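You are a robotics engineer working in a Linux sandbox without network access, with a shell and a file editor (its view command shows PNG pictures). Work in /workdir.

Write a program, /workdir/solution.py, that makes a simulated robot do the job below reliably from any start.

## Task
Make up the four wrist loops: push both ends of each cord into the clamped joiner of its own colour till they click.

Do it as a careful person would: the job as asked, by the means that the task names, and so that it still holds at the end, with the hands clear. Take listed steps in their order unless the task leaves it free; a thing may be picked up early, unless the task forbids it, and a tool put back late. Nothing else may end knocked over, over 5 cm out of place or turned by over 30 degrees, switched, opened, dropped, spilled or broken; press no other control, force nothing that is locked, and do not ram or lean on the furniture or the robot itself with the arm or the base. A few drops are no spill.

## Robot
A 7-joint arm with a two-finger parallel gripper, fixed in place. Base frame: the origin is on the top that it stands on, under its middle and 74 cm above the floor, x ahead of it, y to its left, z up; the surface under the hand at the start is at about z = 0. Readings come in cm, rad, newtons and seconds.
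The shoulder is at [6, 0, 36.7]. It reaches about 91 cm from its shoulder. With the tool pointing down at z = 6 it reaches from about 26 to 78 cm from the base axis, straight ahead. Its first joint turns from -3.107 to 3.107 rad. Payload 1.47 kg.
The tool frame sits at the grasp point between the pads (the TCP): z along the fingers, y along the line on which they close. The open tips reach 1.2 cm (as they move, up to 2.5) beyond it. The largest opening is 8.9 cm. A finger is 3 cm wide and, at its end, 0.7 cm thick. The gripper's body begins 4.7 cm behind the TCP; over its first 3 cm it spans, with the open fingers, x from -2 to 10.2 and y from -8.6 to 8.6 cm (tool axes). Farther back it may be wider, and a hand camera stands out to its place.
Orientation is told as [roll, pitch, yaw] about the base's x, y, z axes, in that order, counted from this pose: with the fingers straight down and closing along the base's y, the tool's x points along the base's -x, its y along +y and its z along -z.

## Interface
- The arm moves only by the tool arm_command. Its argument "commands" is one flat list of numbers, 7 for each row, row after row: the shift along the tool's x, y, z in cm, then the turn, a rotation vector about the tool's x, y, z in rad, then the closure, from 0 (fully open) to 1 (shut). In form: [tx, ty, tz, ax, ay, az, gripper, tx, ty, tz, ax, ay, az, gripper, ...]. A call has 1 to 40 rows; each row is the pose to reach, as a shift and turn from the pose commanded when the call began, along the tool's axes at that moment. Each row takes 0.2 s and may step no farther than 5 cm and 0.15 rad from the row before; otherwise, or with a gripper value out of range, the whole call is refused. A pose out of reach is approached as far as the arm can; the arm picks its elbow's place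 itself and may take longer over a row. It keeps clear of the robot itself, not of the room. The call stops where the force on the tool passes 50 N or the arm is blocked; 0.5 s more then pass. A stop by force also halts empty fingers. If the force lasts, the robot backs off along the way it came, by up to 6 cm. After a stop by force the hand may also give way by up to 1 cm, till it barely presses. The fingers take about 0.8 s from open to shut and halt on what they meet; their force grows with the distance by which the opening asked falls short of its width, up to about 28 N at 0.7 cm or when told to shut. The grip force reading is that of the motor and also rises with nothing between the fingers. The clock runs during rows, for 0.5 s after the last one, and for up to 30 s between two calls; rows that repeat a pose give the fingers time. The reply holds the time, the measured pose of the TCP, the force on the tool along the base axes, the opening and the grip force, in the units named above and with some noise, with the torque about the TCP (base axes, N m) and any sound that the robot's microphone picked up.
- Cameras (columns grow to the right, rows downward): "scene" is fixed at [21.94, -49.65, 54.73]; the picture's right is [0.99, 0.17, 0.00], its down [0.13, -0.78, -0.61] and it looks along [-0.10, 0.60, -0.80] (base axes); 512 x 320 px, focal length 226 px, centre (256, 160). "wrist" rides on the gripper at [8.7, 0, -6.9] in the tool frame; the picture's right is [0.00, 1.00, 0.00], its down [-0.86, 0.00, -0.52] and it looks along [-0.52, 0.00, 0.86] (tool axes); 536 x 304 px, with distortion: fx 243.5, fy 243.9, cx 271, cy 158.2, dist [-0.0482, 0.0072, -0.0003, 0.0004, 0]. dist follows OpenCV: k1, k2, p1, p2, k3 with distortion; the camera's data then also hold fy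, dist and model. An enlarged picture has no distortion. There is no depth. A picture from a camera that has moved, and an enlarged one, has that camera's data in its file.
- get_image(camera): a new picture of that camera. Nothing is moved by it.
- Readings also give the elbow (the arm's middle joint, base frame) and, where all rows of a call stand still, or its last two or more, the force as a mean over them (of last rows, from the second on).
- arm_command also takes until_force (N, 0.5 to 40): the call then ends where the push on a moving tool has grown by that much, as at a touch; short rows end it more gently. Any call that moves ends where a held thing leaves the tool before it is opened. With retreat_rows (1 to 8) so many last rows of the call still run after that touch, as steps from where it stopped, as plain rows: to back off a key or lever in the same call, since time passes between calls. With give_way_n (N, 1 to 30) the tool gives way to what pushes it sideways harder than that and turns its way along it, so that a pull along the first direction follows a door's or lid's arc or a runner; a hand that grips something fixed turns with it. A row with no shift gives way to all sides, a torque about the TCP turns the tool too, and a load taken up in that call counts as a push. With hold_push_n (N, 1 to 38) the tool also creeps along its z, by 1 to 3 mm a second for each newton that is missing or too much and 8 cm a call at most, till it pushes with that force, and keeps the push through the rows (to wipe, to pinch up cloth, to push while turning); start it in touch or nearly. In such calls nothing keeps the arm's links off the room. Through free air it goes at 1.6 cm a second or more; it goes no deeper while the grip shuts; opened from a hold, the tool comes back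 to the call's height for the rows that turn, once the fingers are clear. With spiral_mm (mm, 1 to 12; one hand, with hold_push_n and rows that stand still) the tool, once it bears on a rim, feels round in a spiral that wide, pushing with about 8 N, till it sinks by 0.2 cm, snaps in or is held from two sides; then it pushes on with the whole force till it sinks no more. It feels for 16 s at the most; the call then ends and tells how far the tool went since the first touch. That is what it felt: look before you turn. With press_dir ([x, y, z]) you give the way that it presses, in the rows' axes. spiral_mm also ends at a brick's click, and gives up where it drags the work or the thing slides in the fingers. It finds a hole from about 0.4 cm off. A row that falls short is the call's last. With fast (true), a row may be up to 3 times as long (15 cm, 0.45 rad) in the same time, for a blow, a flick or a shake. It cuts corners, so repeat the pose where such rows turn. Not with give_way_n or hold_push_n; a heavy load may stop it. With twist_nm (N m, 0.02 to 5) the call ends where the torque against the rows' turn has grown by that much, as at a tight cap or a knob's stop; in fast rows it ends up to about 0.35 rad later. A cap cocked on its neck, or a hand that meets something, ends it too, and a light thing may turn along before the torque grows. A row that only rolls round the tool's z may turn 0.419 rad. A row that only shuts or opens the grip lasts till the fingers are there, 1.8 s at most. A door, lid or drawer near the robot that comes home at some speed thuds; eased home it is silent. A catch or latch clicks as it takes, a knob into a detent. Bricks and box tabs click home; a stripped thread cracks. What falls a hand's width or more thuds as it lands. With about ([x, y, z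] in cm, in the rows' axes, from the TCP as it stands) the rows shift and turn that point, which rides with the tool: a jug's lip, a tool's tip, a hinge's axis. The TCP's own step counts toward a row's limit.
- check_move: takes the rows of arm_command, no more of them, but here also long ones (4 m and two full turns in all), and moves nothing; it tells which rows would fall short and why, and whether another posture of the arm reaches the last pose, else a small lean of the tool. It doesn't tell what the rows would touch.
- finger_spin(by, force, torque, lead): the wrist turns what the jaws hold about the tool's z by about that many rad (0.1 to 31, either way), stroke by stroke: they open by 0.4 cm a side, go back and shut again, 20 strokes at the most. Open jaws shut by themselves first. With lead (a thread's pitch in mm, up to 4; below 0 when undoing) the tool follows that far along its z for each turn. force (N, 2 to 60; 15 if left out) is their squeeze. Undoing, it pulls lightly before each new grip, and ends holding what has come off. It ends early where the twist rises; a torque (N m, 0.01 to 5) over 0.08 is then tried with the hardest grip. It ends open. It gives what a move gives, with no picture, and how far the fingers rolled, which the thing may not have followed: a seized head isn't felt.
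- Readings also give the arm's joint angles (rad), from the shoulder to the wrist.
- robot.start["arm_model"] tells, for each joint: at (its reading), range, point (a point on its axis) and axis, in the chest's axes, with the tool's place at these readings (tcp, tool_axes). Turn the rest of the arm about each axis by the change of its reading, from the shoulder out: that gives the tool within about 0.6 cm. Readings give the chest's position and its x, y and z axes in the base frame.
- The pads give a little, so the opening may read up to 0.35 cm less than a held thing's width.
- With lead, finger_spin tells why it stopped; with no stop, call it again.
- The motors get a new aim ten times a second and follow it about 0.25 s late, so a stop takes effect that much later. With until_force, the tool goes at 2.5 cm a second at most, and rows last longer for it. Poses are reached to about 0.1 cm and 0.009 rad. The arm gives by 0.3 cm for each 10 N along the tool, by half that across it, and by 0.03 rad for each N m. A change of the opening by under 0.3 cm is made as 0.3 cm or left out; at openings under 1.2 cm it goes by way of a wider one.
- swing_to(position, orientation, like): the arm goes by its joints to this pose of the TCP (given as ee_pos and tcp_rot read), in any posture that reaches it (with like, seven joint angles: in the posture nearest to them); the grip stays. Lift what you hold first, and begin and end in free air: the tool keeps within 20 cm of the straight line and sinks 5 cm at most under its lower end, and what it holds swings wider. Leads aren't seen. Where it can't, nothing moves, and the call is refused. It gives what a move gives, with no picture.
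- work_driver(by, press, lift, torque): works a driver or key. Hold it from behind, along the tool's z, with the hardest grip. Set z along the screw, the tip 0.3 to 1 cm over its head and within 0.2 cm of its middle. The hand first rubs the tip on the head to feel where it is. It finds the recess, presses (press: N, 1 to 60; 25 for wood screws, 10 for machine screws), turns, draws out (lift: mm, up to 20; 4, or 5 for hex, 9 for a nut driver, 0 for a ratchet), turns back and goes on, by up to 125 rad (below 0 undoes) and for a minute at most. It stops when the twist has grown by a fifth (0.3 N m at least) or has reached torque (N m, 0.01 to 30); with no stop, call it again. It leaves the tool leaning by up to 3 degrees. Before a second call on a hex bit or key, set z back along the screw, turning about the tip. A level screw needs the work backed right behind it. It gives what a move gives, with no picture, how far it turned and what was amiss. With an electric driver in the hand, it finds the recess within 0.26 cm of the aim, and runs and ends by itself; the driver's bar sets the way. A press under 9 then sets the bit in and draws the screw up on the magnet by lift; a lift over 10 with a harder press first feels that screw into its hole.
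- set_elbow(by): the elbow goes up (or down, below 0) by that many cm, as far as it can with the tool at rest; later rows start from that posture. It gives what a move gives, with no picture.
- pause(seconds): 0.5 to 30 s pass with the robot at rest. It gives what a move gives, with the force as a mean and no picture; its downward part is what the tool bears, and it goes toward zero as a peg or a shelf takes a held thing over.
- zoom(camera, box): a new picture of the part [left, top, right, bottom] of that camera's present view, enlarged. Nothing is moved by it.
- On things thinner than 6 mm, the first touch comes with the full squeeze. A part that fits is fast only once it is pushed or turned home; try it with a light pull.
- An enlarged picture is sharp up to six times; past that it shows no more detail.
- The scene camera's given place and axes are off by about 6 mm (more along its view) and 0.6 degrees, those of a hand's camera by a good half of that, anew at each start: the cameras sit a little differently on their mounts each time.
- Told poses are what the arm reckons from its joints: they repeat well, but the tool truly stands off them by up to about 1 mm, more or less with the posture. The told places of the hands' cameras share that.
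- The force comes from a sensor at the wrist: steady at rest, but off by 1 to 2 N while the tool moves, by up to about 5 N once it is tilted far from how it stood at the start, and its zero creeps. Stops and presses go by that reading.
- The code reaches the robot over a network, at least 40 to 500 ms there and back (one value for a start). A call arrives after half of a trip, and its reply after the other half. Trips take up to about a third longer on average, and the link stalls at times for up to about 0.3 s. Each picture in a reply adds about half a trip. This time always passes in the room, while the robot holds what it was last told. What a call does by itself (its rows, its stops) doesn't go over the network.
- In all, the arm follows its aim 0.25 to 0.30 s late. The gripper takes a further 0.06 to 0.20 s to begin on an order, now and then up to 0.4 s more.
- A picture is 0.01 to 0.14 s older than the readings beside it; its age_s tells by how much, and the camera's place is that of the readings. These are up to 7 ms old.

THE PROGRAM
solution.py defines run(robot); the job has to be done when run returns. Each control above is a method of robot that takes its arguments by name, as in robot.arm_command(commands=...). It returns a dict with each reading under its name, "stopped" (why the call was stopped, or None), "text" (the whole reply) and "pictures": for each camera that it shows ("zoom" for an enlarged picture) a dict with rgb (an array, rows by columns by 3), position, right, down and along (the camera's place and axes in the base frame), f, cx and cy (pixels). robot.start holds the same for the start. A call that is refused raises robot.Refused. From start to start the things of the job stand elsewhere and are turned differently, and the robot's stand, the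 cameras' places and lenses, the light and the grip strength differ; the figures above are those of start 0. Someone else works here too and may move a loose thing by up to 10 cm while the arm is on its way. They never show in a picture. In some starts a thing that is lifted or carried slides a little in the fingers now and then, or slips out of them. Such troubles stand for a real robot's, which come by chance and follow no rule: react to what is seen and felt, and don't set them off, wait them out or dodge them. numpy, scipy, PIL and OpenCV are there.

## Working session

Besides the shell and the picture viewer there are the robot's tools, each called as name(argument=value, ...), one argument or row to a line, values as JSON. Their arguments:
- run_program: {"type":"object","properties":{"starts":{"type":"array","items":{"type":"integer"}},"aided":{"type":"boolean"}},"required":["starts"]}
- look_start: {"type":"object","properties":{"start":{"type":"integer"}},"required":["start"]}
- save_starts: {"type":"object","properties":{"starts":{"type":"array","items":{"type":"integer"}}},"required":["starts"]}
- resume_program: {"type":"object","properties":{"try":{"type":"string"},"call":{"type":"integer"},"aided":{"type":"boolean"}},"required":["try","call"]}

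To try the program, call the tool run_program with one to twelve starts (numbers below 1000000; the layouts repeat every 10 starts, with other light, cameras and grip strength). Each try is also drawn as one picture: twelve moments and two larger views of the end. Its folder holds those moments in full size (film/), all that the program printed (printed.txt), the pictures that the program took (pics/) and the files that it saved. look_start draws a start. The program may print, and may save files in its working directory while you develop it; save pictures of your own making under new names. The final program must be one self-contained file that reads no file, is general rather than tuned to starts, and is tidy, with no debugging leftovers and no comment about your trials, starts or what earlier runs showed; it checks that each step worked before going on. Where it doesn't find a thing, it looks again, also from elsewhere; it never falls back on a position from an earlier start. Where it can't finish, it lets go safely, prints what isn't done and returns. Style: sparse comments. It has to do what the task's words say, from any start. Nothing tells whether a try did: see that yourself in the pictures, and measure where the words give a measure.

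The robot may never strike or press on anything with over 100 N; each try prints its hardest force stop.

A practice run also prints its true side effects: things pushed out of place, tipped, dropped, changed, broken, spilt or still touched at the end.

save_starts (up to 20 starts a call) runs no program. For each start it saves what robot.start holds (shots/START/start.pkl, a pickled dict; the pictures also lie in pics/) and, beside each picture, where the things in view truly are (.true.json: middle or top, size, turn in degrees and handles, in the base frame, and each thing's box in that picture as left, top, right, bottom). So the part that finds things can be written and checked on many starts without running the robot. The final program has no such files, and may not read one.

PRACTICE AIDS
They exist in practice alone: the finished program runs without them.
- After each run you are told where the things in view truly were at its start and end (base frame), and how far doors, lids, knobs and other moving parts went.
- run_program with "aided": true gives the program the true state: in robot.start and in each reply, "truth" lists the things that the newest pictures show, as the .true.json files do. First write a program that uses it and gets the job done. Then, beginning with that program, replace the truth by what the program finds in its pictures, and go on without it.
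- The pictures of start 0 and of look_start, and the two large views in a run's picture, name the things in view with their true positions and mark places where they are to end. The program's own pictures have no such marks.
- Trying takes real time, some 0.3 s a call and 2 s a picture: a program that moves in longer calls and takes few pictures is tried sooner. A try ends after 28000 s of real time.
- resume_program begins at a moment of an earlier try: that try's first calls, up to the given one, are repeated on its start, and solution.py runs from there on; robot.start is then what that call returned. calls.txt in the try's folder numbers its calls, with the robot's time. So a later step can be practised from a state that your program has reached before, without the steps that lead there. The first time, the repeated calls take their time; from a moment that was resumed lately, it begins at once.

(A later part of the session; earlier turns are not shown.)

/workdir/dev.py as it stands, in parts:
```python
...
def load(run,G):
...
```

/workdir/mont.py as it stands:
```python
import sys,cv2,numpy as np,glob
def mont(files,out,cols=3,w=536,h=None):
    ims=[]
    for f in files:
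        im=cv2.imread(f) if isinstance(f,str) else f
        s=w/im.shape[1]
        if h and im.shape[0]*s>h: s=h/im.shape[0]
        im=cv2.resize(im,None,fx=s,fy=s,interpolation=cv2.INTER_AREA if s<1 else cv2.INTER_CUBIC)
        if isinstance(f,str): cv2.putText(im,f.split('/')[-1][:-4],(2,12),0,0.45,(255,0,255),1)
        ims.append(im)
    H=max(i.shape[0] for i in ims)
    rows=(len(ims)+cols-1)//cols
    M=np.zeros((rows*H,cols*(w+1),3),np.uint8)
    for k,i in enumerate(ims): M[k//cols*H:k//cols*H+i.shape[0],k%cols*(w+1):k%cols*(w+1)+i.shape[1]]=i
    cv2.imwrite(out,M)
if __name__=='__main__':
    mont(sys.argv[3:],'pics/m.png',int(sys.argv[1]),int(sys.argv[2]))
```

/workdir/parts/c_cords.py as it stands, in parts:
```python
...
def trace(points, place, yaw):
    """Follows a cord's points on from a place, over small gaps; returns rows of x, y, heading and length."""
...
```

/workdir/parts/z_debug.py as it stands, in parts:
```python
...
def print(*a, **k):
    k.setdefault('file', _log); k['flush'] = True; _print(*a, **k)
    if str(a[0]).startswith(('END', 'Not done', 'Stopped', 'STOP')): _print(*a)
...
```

```bash
cd /workdir && for r in 41 42 43 44 46 48; do echo "--- $r"; grep -E "INJECT|force|rear_push|False|None \$|==|moves" runs/022_start$r/log.txt | grep -v -E "survey|find_again" | cut -c1-100 | awk '{printf "%s | ", $0; if (NR%2==0) print ""}' | sed 's/  */ /g' | head -24; done
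```

```text
--- 41
== red seated [] plugs (Plug(52.31 -21.10 87) Plug(47.91 -21.20 87)) pts 165 t 46.4 | INJECT half press | 
force [-1.63 -3.75 1.65] [] | [69-71] press ([27.71 -7.25 2.9 ] [-2.89 -0.02 2.22]) -> (False 0.359) | 
[71-88] rear_push ([27.71 -7.25 2.9 ] [-2.89 -0.02 2.22]) -> True | == red seated [-1] plugs (Plug(41.71 -20.92 14)) pts 143 t 109.6 | 
== blue seated [] plugs (Plug(20.22 -5.51 93) Plug(15.82 -5.81 93)) pts 151 t 160.1 | moves 12 (([ 20.96 -15.98 0. ] 8.025 [ 30.96 -25.98 0. ] -0.600)) | 
== blue seated [] plugs (Plug(36.10 -16.72 58) Plug(23.75 -13.63 98)) pts 156 t 196.3 | INJECT drop | 
[165-170] carry (blue 1 [-1.12 -0. 2.19]) -> False | == blue seated [] plugs (Plug(45.45 -16.71 82) Plug(34.47 -17.69 111)) pts 84 t 232.5 | 
== blue seated [1] plugs (Plug(37.38 -18.15 142)) pts 118 t 287.1 | INJECT drop | 
[232-238] carry (blue -1 [-1.08 -0. 2.19]) -> False | == blue seated [1] plugs (Plug(42.84 -14.61 123)) pts 154 t 322.1 | 
INJECT half press | force [-0.48 -3.56 -0.47] ['snap'] | 
[268-270] press ([50.39 -9.72 2.9 ] [-2.88 -0.05 2.24]) -> (False 0.269) | [270-292] rear_push ([50.39 -9.72 2.9 ] [-2.88 -0.05 2.24]) -> True | 
== black seated [] plugs (Plug(10.22 -20.05 102) Plug(5.93 -20.97 102)) pts 157 t 386.9 | == black seated [1] plugs (Plug(21.06 -27.65 188)) pts 35 t 456.5 | 
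INJECT false click | == green seated [] plugs (Plug(67.78 -26.10 96) Plug(72.00 -25.56 97)) pts 128 t 503.4 | 
== green seated [-1] plugs (Plug(55.35 -30.60 343)) pts 130 t 570.4 | == black seated [1] plugs () pts 145 t 666.1 | 
moves 0 () | == black seated [1] plugs () pts 181 t 701.6 | 
moves 44 (([ 37.05 -23.03 0. ] 14.087 [ 53.05 -25.03 0. ] -0.600)) | == black seated [1] plugs () pts 134 t 755.4 | 
moves 0 () | == black seated [1] plugs () pts 138 t 794.1 | 
moves 0 () | == black seated [1] plugs () pts 149 t 832.8 | 
moves 16 (([ 34.92 -23.03 0. ] 1.713 [ 32.92 -23.03 0. ] -2.100)) | == black seated [1] plugs () pts 113 t 897.1 | 
moves 0 () | == black seated [1] plugs () pts 131 t 933.4 | 
moves 0 () | == black seated [1] plugs () pts 102 t 974.3 | 
moves 0 () | == black seated [1] plugs () pts 149 t 1012.7 | 
moves 0 () | == black seated [1] plugs () pts 117 t 1052.1 | 
moves 0 () | == black seated [1] plugs () pts 137 t 1089.1 | 
moves 4 (([ 38.37 -12.19 0. ] 10.869 [ 42.37 -24.19 0. ] -0.300)) | [899-905] pinch (black [ 38.37 -12.19 0. ] 10.869) -> False | 
--- 42
== blue seated [] plugs (Plug(35.58 -8.50 102) Plug(31.31 -9.47 102)) pts 160 t 67.6 | INJECT half press | 
force [-0.39 -2.97 0.44] [] | [80-82] press ([56.32 -1.61 2.93] [-2.77 0.08 2.21]) -> (False 0.254) | 
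[82-103] rear_push ([56.32 -1.61 2.93] [-2.77 0.08 2.21]) -> True | == blue seated [1] plugs (Plug(42.10 -12.44 155)) pts 106 t 142.5 | 
== red seated [] plugs (Plug(64.76 -7.08 58) Plug(68.29 -9.29 58)) pts 164 t 201.6 | INJECT drop | 
[161-168] carry (red -1 [-1.06 0. 2.25]) -> False | == red seated [] plugs (Plug(56.14 -23.97 48) Plug(44.40 -20.32 91)) pts 100 t 268.4 | 
== red seated [-1] plugs (Plug(48.03 -19.29 2)) pts 103 t 323.7 | INJECT drop | 
[224-229] carry (red 1 [-1.05 -0. 2.18]) -> False | == red seated [-1] plugs (Plug(43.07 -12.03 33)) pts 152 t 367.8 | 
INJECT half press | force [ 0.4 -4.57 -1.26] ['snap'] | 
[264-266] press ([33.59 -3.12 2.93] [-2.82 0.07 2.2 ]) -> (False 0.286) | [266-284] rear_push ([33.59 -3.12 2.93] [-2.82 0.07 2.2 ]) -> True | 
== green seated [] plugs (Plug(74.75 0.81 94) Plug(79.08 1.15 95)) pts 147 t 434.0 | == green seated [-1] plugs (Plug(62.17 -21.60 353)) pts 145 t 517.1 | 
INJECT false click | == black seated [] plugs (Plug(15.25 -16.89 62) Plug(11.15 -14.85 63)) pts 169 t 558.2 | 
moves 31 (([ 13.06 -20.83 0. ] 7.422 [ 23.06 -22.83 0. ] -0.900)) | == black seated [] plugs (Plug(27.11 -21.34 21) Plug(12.45 -11.38 88)) pts 163 t 610.7 | 
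== black seated [1] plugs (Plug(28.71 -21.76 186)) pts 46 t 674.2 | == green seated [-1] plugs () pts 139 t 794.6 | 
moves 0 () | == green seated [-1] plugs () pts 136 t 840.4 | 
moves 0 () | == green seated [-1] plugs () pts 132 t 884.7 | 
moves 0 () | == green seated [-1] plugs () pts 143 t 929.0 | 
moves 0 () | == green seated [-1] plugs () pts 136 t 976.0 | 
moves 0 () | == green seated [-1] plugs () pts 147 t 1020.9 | 
moves 0 () | == green seated [-1] plugs () pts 124 t 1065.8 | 
moves 0 () | == green seated [-1] plugs () pts 135 t 1110.2 | 
moves 0 () | == green seated [-1] plugs () pts 131 t 1160.8 | 
moves 0 () | == green seated [-1] plugs () pts 126 t 1204.9 | 
moves 20 (([ 49.09 -15.89 0. ] 7.590 [ 51.09 -17.89 0. ] 1.200)) | == green seated [-1] plugs (Plug(45.83 -5.40 102)) pts 135 t 1245.0 | 
[894-895] grip_plug (green Plug(45.83 -5.40 102)) -> None | == green seated [-1] plugs (Plug(45.72 -5.38 103)) pts 136 t 1260.6 | 
--- 43
== red seated [] plugs (Plug(52.04 -27.15 79) Plug(47.73 -26.31 79)) pts 138 t 76.9 | INJECT half press | 
force [-1.79 -5. -2.11] [] | [83-85] press ([30.32 -9.56 3.01] [-2.82 0.03 2.21]) -> (False 0.293) | 
[85-106] rear_push ([30.32 -9.56 3.01] [-2.82 0.03 2.21]) -> True | == red seated [-1] plugs (Plug(43.61 -24.47 8)) pts 128 t 150.0 | 
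== blue seated [] plugs (Plug(23.39 -25.49 116) Plug(27.41 -23.59 117)) pts 158 t 213.4 | INJECT drop | 
[165-170] carry (blue -1 [-1.08 -0. 2.19]) -> False | == blue seated [] plugs (Plug(38.59 -31.89 124) Plug(41.44 -31.16 91)) pts 101 t 261.0 | 
[181-183] grip_plug (blue Plug(41.44 -31.16 91)) -> None | == blue seated [] plugs (Plug(38.64 -31.94 124) Plug(41.46 -31.16 89)) pts 100 t 268.9 | 
moves 6 (([ 41.47 -31.04 0. ] 10.882 [ 27.47 -25.04 0. ] 0.300)) | [194-205] pinch (blue [ 41.47 -31.04 0. ] 7.740) -> False | 
== blue seated [] plugs (Plug(38.64 -31.91 124) Plug(41.51 -31.39 90)) pts 103 t 294.3 | == blue seated [-1] plugs () pts 126 t 398.0 | 
moves 0 () | == blue seated [-1] plugs () pts 126 t 453.7 | 
moves 0 () | == blue seated [-1] plugs () pts 130 t 510.6 | 
moves 0 () | == blue seated [-1] plugs () pts 134 t 555.6 | 
moves 0 () | == black seated [] plugs (Plug(6.68 -22.90 90) Plug(11.08 -22.91 90)) pts 108 t 607.9 | 
INJECT drop | [451-456] carry (black 1 [-1.15 0. 2.22]) -> False | 
== black seated [] plugs (Plug(14.74 -30.42 123) Plug(29.52 -28.98 72)) pts 91 t 660.3 | INJECT half press | 
force [-1.44 -4.69 -0.33] ['snap'] | [484-486] press ([ 40.3 -11.53 3.01] [-2.81 0.06 2.21]) -> (False 0.296) | 
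[486-491] rear_push ([ 40.3 -11.53 3.01] [-2.81 0.06 2.21]) -> False | == black seated [] plugs (Plug(21.47 -26.76 173)) pts 170 t 757.4 | 
moves 69 (([ 39.15 -18.48 0. ] 14.134 [ 41.15 -24.48 0. ] -0.300)) | == black seated [] plugs (Plug(24.42 -23.94 141) Plug(42.64 -19.40 72)) pts 165 t 788.4 | 
== black seated [1] plugs (Plug(23.88 -25.10 158)) pts 153 t 840.8 | moves 15 (([ 32.79 -28.27 0. ] 9.217 [ 30.79 -26.27 0. ] -1.800)) | 
== black seated [1] plugs (Plug(33.58 -15.21 78)) pts 137 t 885.0 | [619-621] grip_plug (black Plug(33.58 -15.21 78)) -> None | 
== black seated [1] plugs (Plug(33.61 -15.29 78)) pts 143 t 892.7 | [626-628] grip_plug (black Plug(33.61 -15.29 78)) -> None | 
== black seated [1] plugs (Plug(33.64 -15.23 78)) pts 138 t 900.3 | moves 6 (([ 31.75 -23.99 0. ] 4.657 [ 37.75 -27.99 0. ] -0.300)) | 
== green seated [] plugs (Plug(71.64 -16.56 94) Plug(76.00 -16.26 94)) pts 147 t 933.0 | INJECT false click | 
== green seated [-1] plugs (Plug(55.78 -35.11 344)) pts 146 t 1007.9 | == black seated [1] plugs (Plug(35.83 -15.56 74)) pts 144 t 1066.0 | 
== blue seated [-1] plugs () pts 132 t 1119.4 | moves 0 () | 
--- 44
== blue seated [] plugs (Plug(10.84 -59.91 216) Plug(8.10 -56.52 215)) pts 188 t 55.7 | INJECT half press | 
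force [ 5.09 0.16 -0.53] [] | [67-69] press ([ 7.55 -26.01 2.97] [-2.81 0.05 2.2 ]) -> (False 0.298) | 
[69-79] rear_push ([ 7.55 -26.01 2.97] [-2.81 0.05 2.2 ]) -> False | == blue seated [] plugs () pts 112 t 167.1 | 
moves 50 (([ 21.04 -26.24 0. ] 9.581 [ 25.04 -28.24 0. ] 0.300)) | == blue seated [] plugs (Plug(11.02 -24.89 166) Plug(14.64 -33.58 206)) pts 157 t 197.8 | 
== blue seated [1] plugs (Plug(16.95 -33.22 241)) pts 129 t 247.8 | INJECT drop | 
[182-187] carry (blue -1 [-1.18 0. 2.19]) -> False | == blue seated [1] plugs (Plug(14.34 -30.53 227)) pts 148 t 279.0 | 
== red seated [] plugs (Plug(25.31 -21.27 193) Plug(25.18 -24.09 186)) pts 100 t 330.6 | INJECT drop | 
[239-245] carry (red -1 [-1.04 0. 2.2 ]) -> False | == red seated [] plugs (Plug(21.05 -37.02 190) Plug(24.16 -23.09 141)) pts 99 t 374.4 | 
== red seated [-1] plugs (Plug(22.97 -31.98 100)) pts 122 t 427.4 | INJECT half press | 
force [ 4.79 -0.71 0.13] ['snap'] | [311-313] press ([ 8.44 -46.17 2.97] [-2.8 0.03 2.24]) -> (False 0.240) | 
[313-321] rear_push ([ 8.44 -46.17 2.97] [-2.8 0.03 2.24]) -> False | == red seated [-1] plugs () pts 166 t 522.9 | 
moves 14 (([ 22.37 -50.08 0. ] 9.195 [ 22.37 -54.08 0. ] 0.600)) | == red seated [-1] plugs () pts 135 t 598.3 | 
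moves 40 (([ 21.77 -51.78 0. ] 9.367 [ 23.77 -55.78 0. ] 0.600)) | == red seated [-1] plugs () pts 128 t 664.0 | 
moves 44 (([ 21.96 -51.86 0. ] 9.361 [ 21.96 -43.86 0. ] -0.000)) | == green seated [] plugs (Plug(17.77 -3.74 165) Plug(16.68 -7.98 166)) pts 167 t 735.5 | 
moves 23 (([22.94 -9.72 0. ] 9.134 [ 20.94 -27.72 0. ] 0.600)) | == green seated [] plugs (Plug(19.54 -11.40 128) Plug(14.62 -29.55 202)) pts 162 t 776.5 | 
INJECT false click | == green seated [-1] plugs (Plug(19.19 -17.13 119)) pts 132 t 812.5 | 
[576-580] grip_plug (green Plug(19.19 -17.13 119)) -> None | == green seated [-1] plugs (Plug(19.20 -17.05 122)) pts 92 t 827.7 | 
== black seated [] plugs (Plug(7.05 -68.24 162) Plug(5.73 -72.41 162)) pts 168 t 886.5 | == black seated [1] plugs (Plug(29.14 -52.33 285)) pts 150 t 963.7 | 
== red seated [-1] plugs () pts 138 t 1021.8 | moves 0 () | 
== red seated [-1] plugs () pts 125 t 1059.0 | moves 0 () | 
== red seated [-1] plugs () pts 141 t 1102.3 | moves 0 () | 
== red seated [-1] plugs () pts 121 t 1142.7 | moves 44 (([ 21.48 -47.52 0. ] 9.414 [ 21.48 -55.52 0. ] -0.000)) | 
== red seated [-1] plugs () pts 127 t 1218.4 | moves 0 () | 
== red seated [-1] plugs () pts 125 t 1264.8 | moves 0 () | 
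--- 46
== blue seated [] plugs (Plug(24.16 -16.73 67) Plug(20.11 -15.06 67)) pts 170 t 65.7 | INJECT half press | 
force [ 1.27 -3.25 -0.52] [] | [87-89] press ([49.23 2.68 3. ] [-2.84 -0.07 2.24]) -> (False 0.271) | 
[89-111] rear_push ([49.23 2.68 3. ] [-2.84 -0.07 2.24]) -> True | == blue seated [1] plugs (Plug(35.34 -13.60 176)) pts 47 t 145.0 | 
== red seated [] plugs (Plug(56.98 6.77 102) Plug(61.26 7.62 103)) pts 153 t 213.0 | INJECT drop | 
[174-181] carry (red -1 [-1.11 -0. 2.21]) -> False | == red seated [] plugs (Plug(46.25 -15.66 98) Plug(56.72 -16.49 66)) pts 107 t 288.8 | 
== red seated [-1] plugs (Plug(42.63 -13.44 17)) pts 54 t 348.2 | INJECT drop | 
[247-252] carry (red 1 [-1.07 -0. 2.13]) -> False | == red seated [-1] plugs (Plug(35.89 -7.70 45)) pts 150 t 389.6 | 
INJECT half press | force [ 0.61 -3.23 -0.41] ['snap'] | 
[281-283] press ([26.66 -0.74 3. ] [-2.87 -0.04 2.22]) -> (False 0.453) | [283-296] rear_push ([26.66 -0.74 3. ] [-2.87 -0.04 2.22]) -> True | 
== green seated [] plugs (Plug(64.12 -0.33 122) Plug(67.73 1.78 124)) pts 161 t 444.1 | == green seated [-1] plugs (Plug(56.39 -15.93 1)) pts 16 t 516.2 | 
INJECT false click | == black seated [] plugs (Plug(8.52 -17.21 105) Plug(4.30 -18.63 105)) pts 125 t 556.9 | 
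== black seated [1] plugs (Plug(23.09 -22.82 204)) pts 72 t 644.6 | == green seated [-1] plugs () pts 140 t 759.8 | 
moves 0 () | == green seated [-1] plugs () pts 140 t 811.4 | 
moves 40 (([ 42.95 -12.51 0. ] 7.642 [ 50.95 -14.51 0. ] -0.000)) | == green seated [-1] plugs (Plug(44.23 -1.32 95)) pts 144 t 848.5 | 
--- 48
== red seated [] plugs (Plug(64.42 3.05 58) Plug(60.68 5.31 58)) pts 170 t 58.9 | INJECT half press | 
force [-0.75 -4.93 -0.42] [] | [75-77] press ([28.68 -0.77 2.99] [-2.86 0.06 2.23]) -> (False 0.295) | 
[77-97] rear_push ([28.68 -0.77 2.99] [-2.86 0.06 2.23]) -> True | == red seated [1] plugs (Plug(35.50 -5.14 31)) pts 81 t 138.1 | 
moves 8 (([31.67 -7.48 0. ] 6.895 [ 29.67 -15.48 0. ] -0.000)) | == red seated [1] plugs (Plug(33.86 -4.70 58)) pts 143 t 166.9 | 
== blue seated [] plugs (Plug(25.59 -22.01 68) Plug(21.51 -20.37 67)) pts 93 t 216.1 | INJECT drop | 
[171-177] carry (blue 1 [-1.02 -0. 2.22]) -> False | == blue seated [] plugs (Plug(31.92 -24.92 133) Plug(44.97 -20.70 88)) pts 45 t 261.6 | 
== blue seated [1] plugs (Plug(36.75 -19.78 189)) pts 136 t 316.1 | INJECT drop | 
[240-246] carry (blue -1 [-1.08 0. 2.18]) -> False | == blue seated [1] plugs (Plug(40.48 -11.05 157)) pts 155 t 355.6 | 
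INJECT half press | force [ 0.36 -4.3 -0.04] ['snap'] | 
[273-275] press ([48.88 -0.26 2.99] [-2.85 0.07 2.18]) -> (False 0.261) | [275-298] rear_push ([48.88 -0.26 2.99] [-2.85 0.07 2.18]) -> True | 
== black seated [] plugs (Plug(12.95 -15.58 69) Plug(8.77 -14.11 69)) pts 167 t 420.9 | moves 29 (([ 11.4 -19.8 0. ] 7.584 [ 29.4 -17.8 0. ] -0.000)) | 
== black seated [] plugs (Plug(14.05 -15.38 131) Plug(30.56 -13.23 73)) pts 173 t 474.4 | == black seated [1] plugs (Plug(20.41 -14.31 167)) pts 147 t 527.7 | 
INJECT false click | == green seated [] plugs (Plug(75.15 -10.14 88) Plug(70.78 -9.94 87)) pts 163 t 579.2 | 
== green seated [-1] plugs (Plug(56.53 -20.26 351)) pts 139 t 639.9 | == black seated [1] plugs () pts 132 t 731.3 | 
moves 0 () | == black seated [1] plugs () pts 127 t 771.2 | 
moves 18 (([ 35.04 -16.13 0. ] 1.911 [ 35.04 -16.13 0. ] -2.100)) | == black seated [1] plugs () pts 90 t 832.1 | 
moves 0 () | == black seated [1] plugs () pts 93 t 870.4 | 
moves 0 () | == black seated [1] plugs () pts 103 t 912.4 | 
moves 0 () | == black seated [1] plugs () pts 97 t 953.2 | 
moves 0 () | == black seated [1] plugs () pts 87 t 990.6 | 
moves 4 (([ 37.56 -12.42 0. ] 1.363 [31.56 -8.42 0. ] -0.000)) | == black seated [1] plugs () pts 119 t 1054.0 | 
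moves 0 () | == black seated [1] plugs () pts 129 t 1093.8 | 
moves 0 () | == black seated [1] plugs () pts 102 t 1131.8 | 
moves 0 () | == black seated [1] plugs () pts 137 t 1168.8 | 
```

```bash
cd /workdir && awk '$1>=408 && $1<=415 || $1>=865 && $1<=869' runs/022_start44/trace.txt | cut -c1-230; awk '$1>=980 && $1<=985 || $1>=1023 && $1<=1026' runs/022_start48/trace.txt | cut -c1-230
```

```text
408 check_move can_travel<way_to<go every row is in reach 
409 584.9 travel<go<look_at [30.66, -33.19, 19.79] [-0.004, 0.024, 3.08] F [0.7, -0.4, 0.3] w 1.56 0.0 q [-1.48, 0.02, 0.54, 2.44, 0.02, 0.67, -0.9] e [9.0, -5.0, 66.0]  
410 587.2 travel<go<look_at [40.2, -12.95, 17.84] [0.005, 0.243, 2.334] F [0.7, -0.4, 0.3] w 1.56 0.0 q [-1.3, -0.3, 1.09, 2.78, 0.4, 0.32, 0.24] e [9.0, 7.0, 65.0]  
411 588.4 raise_elbow<travel<go [40.18, -12.94, 17.83] [0.004, 0.241, 2.334] F [0.9, -0.6, 0.2] w 1.56 0.1 q [-1.19, -0.25, 0.95, 2.79, 0.24, 0.3, 0.35] e [8.0, 6.0, 66.0]  
412 590.3 travel<go<look_at [38.95, 1.57, 16.35] [-0.009, 0.373, 1.777] F [1.2, -1.1, 0.3] w 1.56 0.0 q [-1.09, -0.6, 1.48, 2.74, 0.44, 0.56, 1.34] e [3.0, 17.0, 61.0]  stopped in row 7: the arm was blocked (upper arm on something
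413 591.3 travel<go<look_at [39.01, 1.46, 16.33] [-0.007, 0.371, 1.77] F [0.8, -0.4, 0.3] w 1.56 0.0 q [-1.1, -0.6, 1.48, 2.74, 0.44, 0.56, 1.34] e [3.0, 17.0, 61.0]  stopped in row 2: the arm was blocked (upper arm on something o
414 593.9 swing_upright<go<look_at [39.02, 1.46, 16.28] [-0.002, -0.004, -3.096] F [0.4, -0.6, 0.2] w 1.56 0.0 q [0.04, -0.13, 0.0, 2.74, 0.0, 0.54, -0.0] e [7.0, 0.0, 66.0]  
415 check_move can_travel<way_to<go every row is in reach 
865 check_move can_travel<way_to<go every row is in reach 
866 1199.8 travel<go<look_at [30.45, -33.11, 19.44] [0.0, 0.028, 3.079] F [0.2, -0.5, 0.4] w 1.64 0.0 q [-1.39, 0.02, 0.44, 2.45, 0.02, 0.65, -0.9] e [9.0, -5.0, 66.0]  
867 1202.0 travel<go<look_at [38.34, -13.17, 15.65] [0.002, 0.242, 2.33] F [0.9, -0.3, 0.3] w 1.64 0.1 q [-1.27, -0.22, 1.03, 2.86, 0.27, 0.2, 0.32] e [9.0, 5.0, 66.0]  
868 1204.8 travel<go<look_at [36.66, -0.5, 13.09] [0.002, 0.374, 1.829] F [1.1, -0.3, 0.7] w 1.64 0.0 q [-1.18, -0.52, 1.59, 2.85, 0.44, 0.37, 1.29] e [5.0, 16.0, 62.0]  stopped in row 7: the arm was blocked; the commanded pose is
869 1206.9 travel<go<look_at [37.27, -19.31, 16.85] [0.002, 0.169, 1.29] F [0.2, -0.7, 0.8] w 1.64 0.0 q [-1.88, -0.33, 1.46, 2.63, 0.31, 0.55, 1.16] e [14.0, 7.0, 65.0]  
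980 1249.8 raise_elbow<travel<go [4.54, -34.56, 15.99] [-0.002, 0.224, -3.087] F [1.1, 0.6, 0.8] w 1.6 0.0 q [-1.08, -0.05, -0.62, 2.64, 0.33, 0.61, -2.04] e [4.0, -4.0, 66.0]  
981 zoom close_up<look_at<survey 1.00 times; it has an f, cx and cy of its own 
982 check_move can_travel<way_to<go every row is in reach 
983 1253.0 travel<go<look_at [28.79, -29.38, 13.73] [0.002, 0.346, 2.34] F [1.1, 1.3, 0.8] w 1.6 0.1 q [-0.56, 0.06, -0.13, 2.75, 1.2, -0.03, -1.09] e [12.0, -4.0, 66.0]  
984 1256.3 travel<go<look_at [42.57, -14.19, 12.13] [-0.004, 0.433, 1.683] F [1.1, -0.3, 0.9] w 1.6 0.0 q [1.24, 0.82, -1.21, 2.58, 0.97, 0.39, 0.68] e [18.0, 20.0, 55.0]  stopped in row 8: the arm was blocked (upper arm on someth
985 check_move can_travel<way_to<go every row is in reach 
1023 check_move can_travel<way_to<go every row is in reach 
1024 1298.8 travel<go<look_at [27.76, -29.49, 13.98] [0.002, 0.337, 2.396] F [0.9, 0.5, 1.2] w 1.6 0.0 q [-0.0, 0.04, -0.74, 2.77, 1.18, 0.02, -1.16] e [11.0, -3.0, 66.0]  
1025 1304.4 travel<go<look_at [41.38, -14.24, 12.34] [-0.005, 0.431, 1.686] F [0.8, -0.2, 0.8] w 1.6 0.0 q [1.28, 0.8, -1.23, 2.62, 0.99, 0.37, 0.66] e [17.0, 20.0, 56.0]  stopped in row 8: the arm was blocked (upper arm on someth
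1026 check_move can_travel<way_to<go every row is in reach 
```

```bash
cd /workdir && for r in 41 42 43 44 48; do python3 - <<EOF
import pickle
D=pickle.load(open('runs/022_start$r/dbg.pkl','rb'))
print($r,[(s[0],s[1][:3]) for s in D['states']])
EOF
done; cat th.py sv.py | head -50
```

```text
41 [(47, 'red'), (93, 'red'), (129, 'blu'), (156, 'blu'), (180, 'blu'), (222, 'blu'), (246, 'blu'), (297, 'bla'), (337, 'bla'), (371, 'gre'), (412, 'gre'), (497, 'bla'), (532, 'bla'), (580, 'bla'), (616, 'bla'), (654, 'bla'), (709, 'bla'), (744, 'bla'), (783, 'bla'), (820, 'bla'), (857, 'bla'), (893, 'bla'), (945, 'bla'), (984, 'bla'), (1020, 'bla'), (1056, 'bla')]
42 [(58, 'blu'), (108, 'blu'), (148, 'red'), (177, 'red'), (214, 'red'), (242, 'red'), (290, 'gre'), (337, 'gre'), (362, 'bla'), (398, 'bla'), (437, 'bla'), (524, 'gre'), (561, 'gre'), (598, 'gre'), (635, 'gre'), (672, 'gre'), (709, 'gre'), (746, 'gre'), (783, 'gre'), (824, 'gre'), (861, 'gre'), (892, 'gre'), (907, 'gre'), (955, 'gre'), (979, 'gre'), (996, 'gre')]
43 [(64, 'red'), (111, 'red'), (152, 'blu'), (179, 'blu'), (186, 'blu'), (209, 'blu'), (281, 'blu'), (321, 'blu'), (363, 'blu'), (399, 'blu'), (438, 'bla'), (468, 'bla'), (532, 'bla'), (552, 'bla'), (587, 'bla'), (617, 'bla'), (624, 'bla'), (631, 'bla'), (656, 'gre'), (696, 'gre'), (732, 'bla'), (770, 'blu'), (804, 'blu'), (839, 'blu'), (874, 'blu'), (913, 'blu')]
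44 [(50, 'blu'), (118, 'blu'), (139, 'blu'), (173, 'blu'), (193, 'blu'), (230, 'red'), (256, 'red'), (290, 'red'), (360, 'red'), (418, 'red'), (469, 'red'), (522, 'gre'), (547, 'gre'), (573, 'gre'), (585, 'gre'), (625, 'bla'), (666, 'bla'), (704, 'red'), (740, 'red'), (778, 'red'), (816, 'red'), (876, 'red'), (915, 'red'), (952, 'red'), (1028, 'red'), (1054, 'red')]
48 [(55, 'red'), (103, 'red'), (123, 'red'), (159, 'blu'), (188, 'blu'), (227, 'blu'), (253, 'blu'), (303, 'bla'), (339, 'bla'), (379, 'bla'), (410, 'gre'), (445, 'gre'), (522, 'bla'), (558, 'bla'), (611, 'bla'), (646, 'bla'), (683, 'bla'), (720, 'bla'), (756, 'bla'), (808, 'bla'), (845, 'bla'), (881, 'bla'), (915, 'bla'), (953, 'bla'), (996, 'bla'), (1038, 'bla')]
from dev import *
G=code(); globals().update(G)
ims=[]; DD={}
for a in sys.argv[2:]:
    r,n=a.split(':'); n=int(n); r=glob.glob('runs/*'+r)[-1][5:] if not r.startswith('0') else r
    if r not in DD: DD={r:load(r,G)}
    D=DD[r]; n=min((k for k,*_ in D['sights']),key=lambda k:abs(k-n))
    v=D['views'][n]; S=Sight(v,D['rail'],*v.args); C=S.cords(); PL=[(k,p) for k,c in enumerate(COLOURS) for p in S.plugs(c)]
    print(r,n,v.who[1],[(COLOURS[k],*np.round(p.middle[:2],2).tolist(),round(np.degrees(p.yaw)),np.round(p.info,3).tolist()) for k,p in PL])
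    im=draw(S,[],PL); cv2.putText(im,r[-2:]+':'+str(n),(2,14),0,.5,(255,255,255),1); ims.append(im)
    S.patch=255-S.thing[...,None]*(255-np.array(BGR)[:,::-1][S.colour]); ims.append(draw(S,[],[]))
c=int(sys.argv[1]); mont(ims,'pics/m.png',c,1800//c,1800//c)
# usage: sv.py COLS run:n run:n ...
from dev import *
G=code(); globals().update(G)
ims=[]; DD={}
for a in sys.argv[2:]:
    r,n=a.split(':'); n=int(n); r=glob.glob('runs/*'+r)[-1][5:] if not r.startswith('0') else r
    if r not in DD: DD={r:load(r,G)}
    D=DD[r]; n=max(k for k,*_ in D['sights'] if k<=n)
    v=D['views'][n]; S=Sight(v,D['rail'],*v.args); C=S.cords(); PL=[(k,p) for k,c in enumerate(COLOURS) for p in S.plugs(c)]
    print(r,n,v.who[1],[(COLOURS[k],*np.round(p.middle[:2],2).tolist(),round(np.degrees(p.yaw)),np.round(p.info,3).tolist()) for k,p in PL])
    im=draw(S,C,PL); cv2.putText(im,r[-2:]+':'+str(n),(2,14),0,.5,(255,255,255),1); ims.append(im)
c=int(sys.argv[1]); mont(ims,'pics/m.png',c,1800//c,1800//c)
```

```bash
cd /workdir && cat > elb.py <<'EOF'
import re,glob,sys,numpy as np,collections
M=collections.defaultdict(list)
for f in sorted(glob.glob('runs/0%s*/trace.txt'%sys.argv[1])):
    worst=(-99,'')
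    for l in open(f):
        m=re.match(r'(\d+) [\d.]+ (\S+) \[(.*?)\].* q \[(.*?)\] e \[(.*?)\]',l)
        if not m: continue
        e=np.array(eval(m[5])); q=np.array(eval(m[4])); p=np.array(eval(m[3]))
        b=np.arctan2(p[1],p[0]-6); d=e[:2]-[6,0]; fw=d@[np.cos(b),np.sin(b)]; lat=d@[-np.sin(b),np.cos(b)]
        M[m[2].split('<')[-1] if 'go' in m[2] else m[2].split('<')[1] if '<' in m[2] else m[2]].append((abs(lat),-fw,e[1],abs(q[2])))
        if e[1]>worst[0]: worst=(e[1],m[1],m[2],e.tolist(),p.tolist())
    print(f[5:16],worst)
for k,v in M.items(): print(k,len(v),np.round(np.max(v,0),1))
EOF
python3 elb.py 21
```

```text
021_start40 (np.float64(6.0), '360', 'travel<go<look_at', [18.0, 6.0, 63.0], [51.01, -5.79, 15.97])
021_start41 (np.float64(4.0), '239', 'travel<go<hover_over', [-2.0, 4.0, 65.0], [10.63, -21.05, 12.01])
021_start42 (np.float64(5.0), '427', 'travel<go<look_at', [25.0, 5.0, 59.0], [55.7, -15.75, 15.91])
021_start43 (np.float64(2.0), '56', 'travel<go<look_at', [7.0, 2.0, 66.0], [30.73, -23.39, 19.62])
021_start44 (np.float64(8.0), '372', 'travel<go<hover_over', [4.0, 8.0, 65.0], [22.78, -9.9, 12.05])
021_start45 (np.float64(10.0), '192', 'travel<go<look_at', [6.0, 10.0, 65.0], [28.39, -20.03, 17.61])
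021_start46 (np.float64(18.0), '192', 'straight<rise<fit_end', [11.0, 18.0, 60.0], [24.48, -2.55, 5.13])
021_start47 (np.float64(9.0), '336', 'travel<go<look_at', [27.0, 9.0, 56.0], [54.99, -14.98, 11.87])
021_start48 (np.float64(9.0), '329', 'travel<go<look_at', [19.0, 9.0, 62.0], [41.83, -22.04, 19.97])
021_start49 (np.float64(11.0), '439', 'travel<go<empty_holes', [17.0, 11.0, 62.0], [50.15, 11.43, 13.24])
locate_rail 61 [21.5  4.4  5.   2.3]
travel 22 [6.9 2.2 4.  2.9]
measure_rail 80 [7.9 2.  1.  0.5]
go 63 [16.5  6.7 17.   2.9]
make_loops 10 [ 3.3 -8.8 -1.   0.4]
look_at 301 [16.1  6.7 15.   2.9]
hover_over 200 [14.7  6.5  8.   1.6]
shut_round 588 [22.6  6.2  8.   2.3]
settle 371 [21.5 -1.7  5.   2.2]
rise 194 [18.5  4.6 18.   2.4]
carry 167 [16.4 -4.5 10.   2.8]
line_up 160 [ 7.  -8.7  5.   2.9]
press 1091 [ 7.5 -8.7  6.   2.8]
fit_end 81 [ 7.5 -8.7  6.   2.7]
shift_cord 19 [15.9 -5.4 -0.   2. ]
set_down 34 [  8.8 -14.4  -3.    3. ]
empty_holes 25 [ 7.9  5.1 11.   0.8]
withdraw 13 [ 2.1 -3.2 -0.   0.6]
pinch 1 [3.5 0.8 3.  0.6]
grip_plug 1 [  2.3 -17.3 -16.    0.1]
```

```bash
cd /workdir && awk '$1>=160 && $1<=197' runs/021_start46/trace.txt | grep -v press | sed -E 's/ F \[[^]]*\]//' | cut -c1-170; python3 - <<'EOF'
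import pickle,numpy as np
s=pickle.load(open('shots/0/start.pkl','rb'))
print(s['arm_model'])
EOF
grep -h -E "swing_upright" runs/02[12]*/trace.txt | sed -E 's/ F \[[^]]*\]//' | cut -c1-170 | head -20
```

```text
160 209.7 straight<shut_round<grip_plug [57.25, 5.8, 5.66] [0.0, 0.004, 1.787] w 2.4 0.0 q [0.13, 0.63, -0.01, 2.04, 0.01, 0.47, 1.46] e [27.0, 3.0, 57.0]  
161 211.3 straight<shut_round<grip_plug [57.25, 5.78, 3.71] [0.0, 0.004, 1.787] w 2.4 0.0 q [0.13, 0.68, -0.01, 2.03, 0.01, 0.43, 1.46] e [28.0, 3.0, 56.0]  
162 212.3 straight<settle<shut_round [57.17, 5.75, 3.7] [0.0, -0.005, 1.787] w 2.4 0.1 q [0.12, 0.68, -0.0, 2.03, 0.02, 0.44, 1.45] e [28.0, 3.0, 56.0]  
163 213.3 straight<settle<shut_round [57.22, 5.71, 3.71] [0.0, 0.004, 1.778] w 2.4 0.0 q [0.13, 0.68, -0.02, 2.03, 0.02, 0.43, 1.46] e [28.0, 3.0, 56.0]  
164 214.3 straight<settle<shut_round [57.2, 5.79, 3.7] [0.0, -0.007, 1.788] w 2.4 0.1 q [0.12, 0.68, -0.0, 2.03, 0.02, 0.44, 1.45] e [28.0, 3.0, 56.0]  
165 217.5 straight<shut_round<grip_plug [57.19, 5.79, 2.54] [0.0, -0.005, 1.787] w 2.4 0.1 q [0.12, 0.71, -0.01, 2.02, 0.02, 0.41, 1.45] e [29.0, 3.0, 55.0]  stopped in r
166 218.6 straight<shut_round<grip_plug [57.11, 5.76, 2.75] [0.0, 0.004, 1.787] w 2.4 0.1 q [0.13, 0.7, -0.02, 2.02, 0.02, 0.41, 1.46] e [29.0, 3.0, 56.0]  
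167 219.9 open_to<shut_round<grip_plug [57.11, 5.77, 2.75] [0.0, 0.004, 1.787] w 0.99 27.9 q [0.13, 0.7, -0.02, 2.02, 0.02, 0.41, 1.46] e [29.0, 3.0, 56.0]  
168 223.4 straight<rise<carry [57.11, 5.77, 9.48] [0.0, 0.004, 1.787] w 0.99 28.1 q [0.14, 0.53, -0.03, 2.06, 0.02, 0.55, 1.46] e [25.0, 3.0, 59.0]  
169 233.4 travel<carry<g [54.29, -14.03, 9.47] [0.0, 0.0, 1.529] w 0.99 27.6 q [-0.15, 0.51, -0.13, 2.11, 0.12, 0.53, 1.24] e [24.0, -4.0, 60.0]  
170 242.5 travel<carry<g [34.83, -21.11, 9.44] [-0.004, 0.0, 1.657] w 0.99 28.1 q [-0.42, 0.19, -0.19, 2.66, 0.13, 0.3, 0.76] e [15.0, -5.0, 65.0]  
171 251.7 travel<carry<g [25.23, -8.97, 5.22] [0.002, -0.002, 1.725] w 0.99 28.0 q [-0.53, 0.16, 0.18, 3.09, 0.27, -0.11, 0.8] e [15.0, -4.0, 65.0]  
172 zoom close_up<check_grip<g 3.63 times; it has an f, cx and cy of its own 
173 254.4 straight<line_up<g [24.89, -5.29, 5.21] [0.079, 0.004, 1.723] w 0.99 27.7 q [0.08, 0.14, -0.14, 3.08, 0.49, 0.0, 0.87] e [15.0, 0.0, 65.0]  
174 zoom close_up<line_up<g 5.87 times; it has an f, cx and cy of its own 
175 256.2 straight<line_up<g [24.62, -4.22, 5.18] [0.08, -0.005, 1.722] w 0.99 27.4 q [0.04, 0.13, -0.06, 3.09, 0.51, -0.0, 0.9] e [15.0, 0.0, 65.0]  
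176 257.2 straight<settle<line_up [24.71, -4.08, 5.19] [0.079, 0.003, 1.722] w 0.99 27.9 q [0.09, 0.14, -0.08, 3.09, 0.51, -0.01, 0.91] e [15.0, 0.0, 65.0]  
177 258.1 straight<settle<line_up [24.6, -4.11, 5.18] [0.079, 0.003, 1.722] w 0.99 27.5 q [0.08, 0.13, -0.08, 3.09, 0.51, -0.01, 0.91] e [15.0, 0.0, 65.0]  
178 259.1 straight<settle<line_up [24.79, -4.19, 5.09] [0.078, -0.005, 1.723] w 0.99 28.0 q [0.02, 0.14, -0.04, 3.08, 0.51, -0.01, 0.9] e [15.0, 0.0, 65.0]  
191 276.7 open_to<fit_end<work_on [24.47, -2.82, 5.14] [0.078, 0.002, 1.725] w 1.61 0.2 q [0.07, 0.13, -0.0, 3.1, 0.54, -0.01, 0.95] e [15.0, 1.0, 65.0]  
192 280.7 straight<rise<fit_end [24.48, -2.55, 5.13] [0.075, -0.012, 1.714] w 1.61 0.0 q [1.55, 0.57, -1.15, 2.97, 1.57, 0.55, 0.28] e [11.0, 18.0, 60.0]  stopped in row 
193 282.1 straight<rise<go [24.52, -2.63, 9.49] [0.133, -0.024, 1.712] w 1.61 0.0 q [1.97, 0.6, -1.69, 3.03, 1.13, 0.71, 0.58] e [4.0, 17.0, 61.0]  
194 283.9 travel<go<look_at [35.76, -10.81, 15.34] [0.002, -0.017, 1.506] w 1.61 0.0 q [1.49, 0.59, -1.73, 2.72, 0.92, 0.78, 0.61] e [12.0, 15.0, 62.0]  
195 285.6 raise_elbow<travel<go [35.72, -10.74, 15.3] [0.002, -0.016, 1.508] w 1.61 0.0 q [2.14, 0.18, -2.45, 2.78, 0.26, 0.52, 1.09] e [8.0, 3.0, 66.0]  
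196 287.3 travel<go<look_at [42.58, -20.74, 20.08] [0.0, 0.002, 1.34] w 1.61 0.1 q [1.91, -0.05, -2.42, 2.4, -0.05, 0.71, 1.32] e [11.0, -4.0, 66.0]  
197 291.1 swing_upright<go<look_at [42.59, -20.64, 19.98] [0.004, 0.001, 1.724] w 1.61 0.1 q [-0.18, 0.04, -0.33, 2.4, 0.02, 0.7, 0.89] e [12.0, -3.0, 66.0]  
{'at': [-0.79203, -0.1782, 0.12008, 2.41763, 0.02915, 0.89989, 2.45009], 'range': [[-3.05433, 3.05433], [-2.02458, 2.05949], [-3.05433, 3.05433], [-0.05236, 3.15905], [-3.05433, 3.05433], [-1.65806, 3.10669], [-3.05433, 3.05433]], 'point': [[6.0, 0.0, 0.0], [6.0, 0.0, 0.0], [2.35, 3.7, 28.84], [6.4, 0.49, 29.76], [30.94, -19.52, 14.57], [30.94, -19.52, 14.57], [36.81, -24.36, 4.88]], 'axis': [[0.0, 0.0, 1.0], [0.7118, 0.7024, 0.0], [-0.1245, 0.1262, 0.9842], [0.6238, 0.7813, -0.0212], [0.6043, -0.4994, -0.6208], [0.638, 0.77, 0.0016], [0.0019, 0.0006, -1.0]], 'slides': [False, False, False, False, False, False, False], 'tcp': [36.84, -24.35, -10.1], 'tool_axes': [[-1.0, 0.0004, -0.0019], [0.0004, 1.0, 0.0006], [0.0019, 0.0006, -1.0]]}
7 14.3 swing_upright<locate_rail<run [42.01, -18.04, 35.92] [-0.002, 0.002, 1.604] w 8.88 0.1 q [-0.48, -0.24, 0.02, 2.2, 0.0, 1.18, 1.07] e [4.0, 1.0, 66.0]  
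273 389.3 swing_upright<go<look_at [42.0, -21.61, 19.98] [0.0, 0.003, 1.618] w 1.6 0.0 q [-0.37, 0.04, -0.17, 2.4, 0.0, 0.7, 0.98] e [12.0, -3.0, 66.0]  
4 6.9 swing_upright<locate_rail<run [43.87, -29.13, 27.64] [-0.002, -0.002, 1.501] w 8.87 0.1 q [-0.57, 0.08, -0.09, 2.1, 0.01, 0.96, 0.98] e [12.0, -5.0, 66.0]  
3 6.3 swing_upright<locate_rail<run [44.68, -19.99, 34.77] [0.0, 0.002, 1.639] w 8.88 0.1 q [-0.47, -0.13, -0.0, 2.12, -0.0, 1.15, 1.03] e [7.0, -1.0, 66.0]  
46 55.3 swing_upright<go<look_at [42.44, -20.9, 20.05] [0.0, 0.004, 1.637] w 1.68 0.1 q [-0.46, 0.04, -0.06, 2.4, 0.0, 0.7, 0.98] e [11.0, -3.0, 66.0]  
336 516.0 swing_upright<go<look_at [42.41, -20.92, 19.98] [-0.002, -0.002, 1.632] w 1.63 0.0 q [-0.52, 0.04, 0.0, 2.4, 0.0, 0.7, 0.99] e [12.0, -3.0, 66.0]  
8 16.4 swing_upright<locate_rail<run [37.3, -26.58, 35.6] [0.0, -0.002, 1.365] w 8.88 0.0 q [-0.65, -0.22, -0.05, 2.18, -0.01, 1.17, 1.08] e [5.0, 0.0, 66.0]  
6 11.8 swing_upright<locate_rail<run [26.05, -40.98, 27.16] [0.003, -0.002, -3.107] w 8.88 0.1 q [-0.85, 0.02, -0.27, 2.19, 0.0, 0.93, -1.15] e [9.0, -5.0, 66.0]  
388 587.4 swing_upright<go<look_at [28.22, -35.63, 19.97] [0.003, 0.002, -3.093] w 1.64 0.1 q [-0.95, 0.04, -0.07, 2.4, 0.0, 0.7, -1.06] e [9.0, -5.0, 66.0]  
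519 770.1 swing_upright<go<hover_over [28.27, -35.52, 19.98] [0.0, 0.002, -3.098] w 1.64 0.0 q [-1.13, 0.04, 0.12, 2.4, -0.0, 0.7, -1.05] e [9.0, -5.0, 66.0]  
3 6.0 swing_upright<locate_rail<run [37.96, -20.64, 31.07] [0.0, 0.002, 1.538] w 8.89 0.1 q [-0.57, -0.28, 0.0, 2.38, -0.0, 1.04, 1.03] e [3.0, 2.0, 66.0]  
141 200.2 swing_upright<go<hover_over [40.08, -24.5, 19.96] [0.002, 0.0, 1.544] w 1.58 0.1 q [-0.27, 0.04, -0.35, 2.4, 0.02, 0.7, 0.96] e [11.0, -3.0, 66.0]  
7 14.2 swing_upright<locate_rail<run [43.25, -15.37, 28.01] [0.003, -0.002, 1.749] w 8.89 0.0 q [-0.38, -0.16, -0.01, 2.36, -0.0, 0.95, 1.0] e [6.0, -0.0, 66.0]  
197 291.1 swing_upright<go<look_at [42.59, -20.64, 19.98] [0.004, 0.001, 1.724] w 1.61 0.1 q [-0.18, 0.04, -0.33, 2.4, 0.02, 0.7, 0.89] e [12.0, -3.0, 66.0]  
371 575.7 swing_upright<go<look_at [42.6, -20.73, 20.05] [0.0, -0.002, 1.717] w 1.61 0.1 q [-0.48, 0.04, -0.03, 2.4, 0.0, 0.71, 0.91] e [12.0, -3.0, 66.0]  
7 16.9 swing_upright<locate_rail<run [48.72, -19.28, 26.01] [-0.002, -0.003, 1.643] w 8.88 0.1 q [-0.38, 0.08, -0.04, 2.15, 0.01, 0.91, 1.07] e [13.0, -3.0, 65.0]  
7 14.1 swing_upright<locate_rail<run [42.67, -17.02, 34.34] [0.0, 0.0, 1.574] w 8.88 0.0 q [-0.43, -0.23, -0.0, 2.23, 0.0, 1.14, 1.13] e [5.0, 1.0, 66.0]  
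264 385.9 swing_upright<go<look_at [41.76, -22.04, 19.97] [0.002, 0.003, 1.595] w 1.64 0.1 q [-0.47, 0.04, -0.08, 2.4, -0.0, 0.7, 1.0] e [11.0, -3.0, 66.0]  
331 479.7 swing_upright<go<look_at [41.78, -22.04, 19.98] [-0.004, 0.0, 1.597] w 1.64 0.1 q [-0.47, 0.04, -0.08, 2.4, 0.01, 0.7, 0.99] e [11.0, -3.0, 66.0]  
4 6.5 swing_upright<locate_rail<run [42.97, -8.73, 33.64] [0.002, 0.002, 1.817] w 8.88 0.1 q [-0.24, -0.3, 0.01, 2.33, 0.0, 1.12, 1.09] e [2.0, 1.0, 66.0]  
```

```bash
cd /workdir && python3 - <<'EOF'
import cv2,glob
from mont import mont
ims=[]
for k in range(10):
    f=sorted(glob.glob(f'runs/021_start4{k}/film/*'))[-1]; im=cv2.imread(f); cv2.putText(im,str(k),(5,20),0,.7,(0,0,255),2); ims.append(im)
mont(ims,'pics/m.png',4,450,282)
EOF
```

```text
(no output)
```

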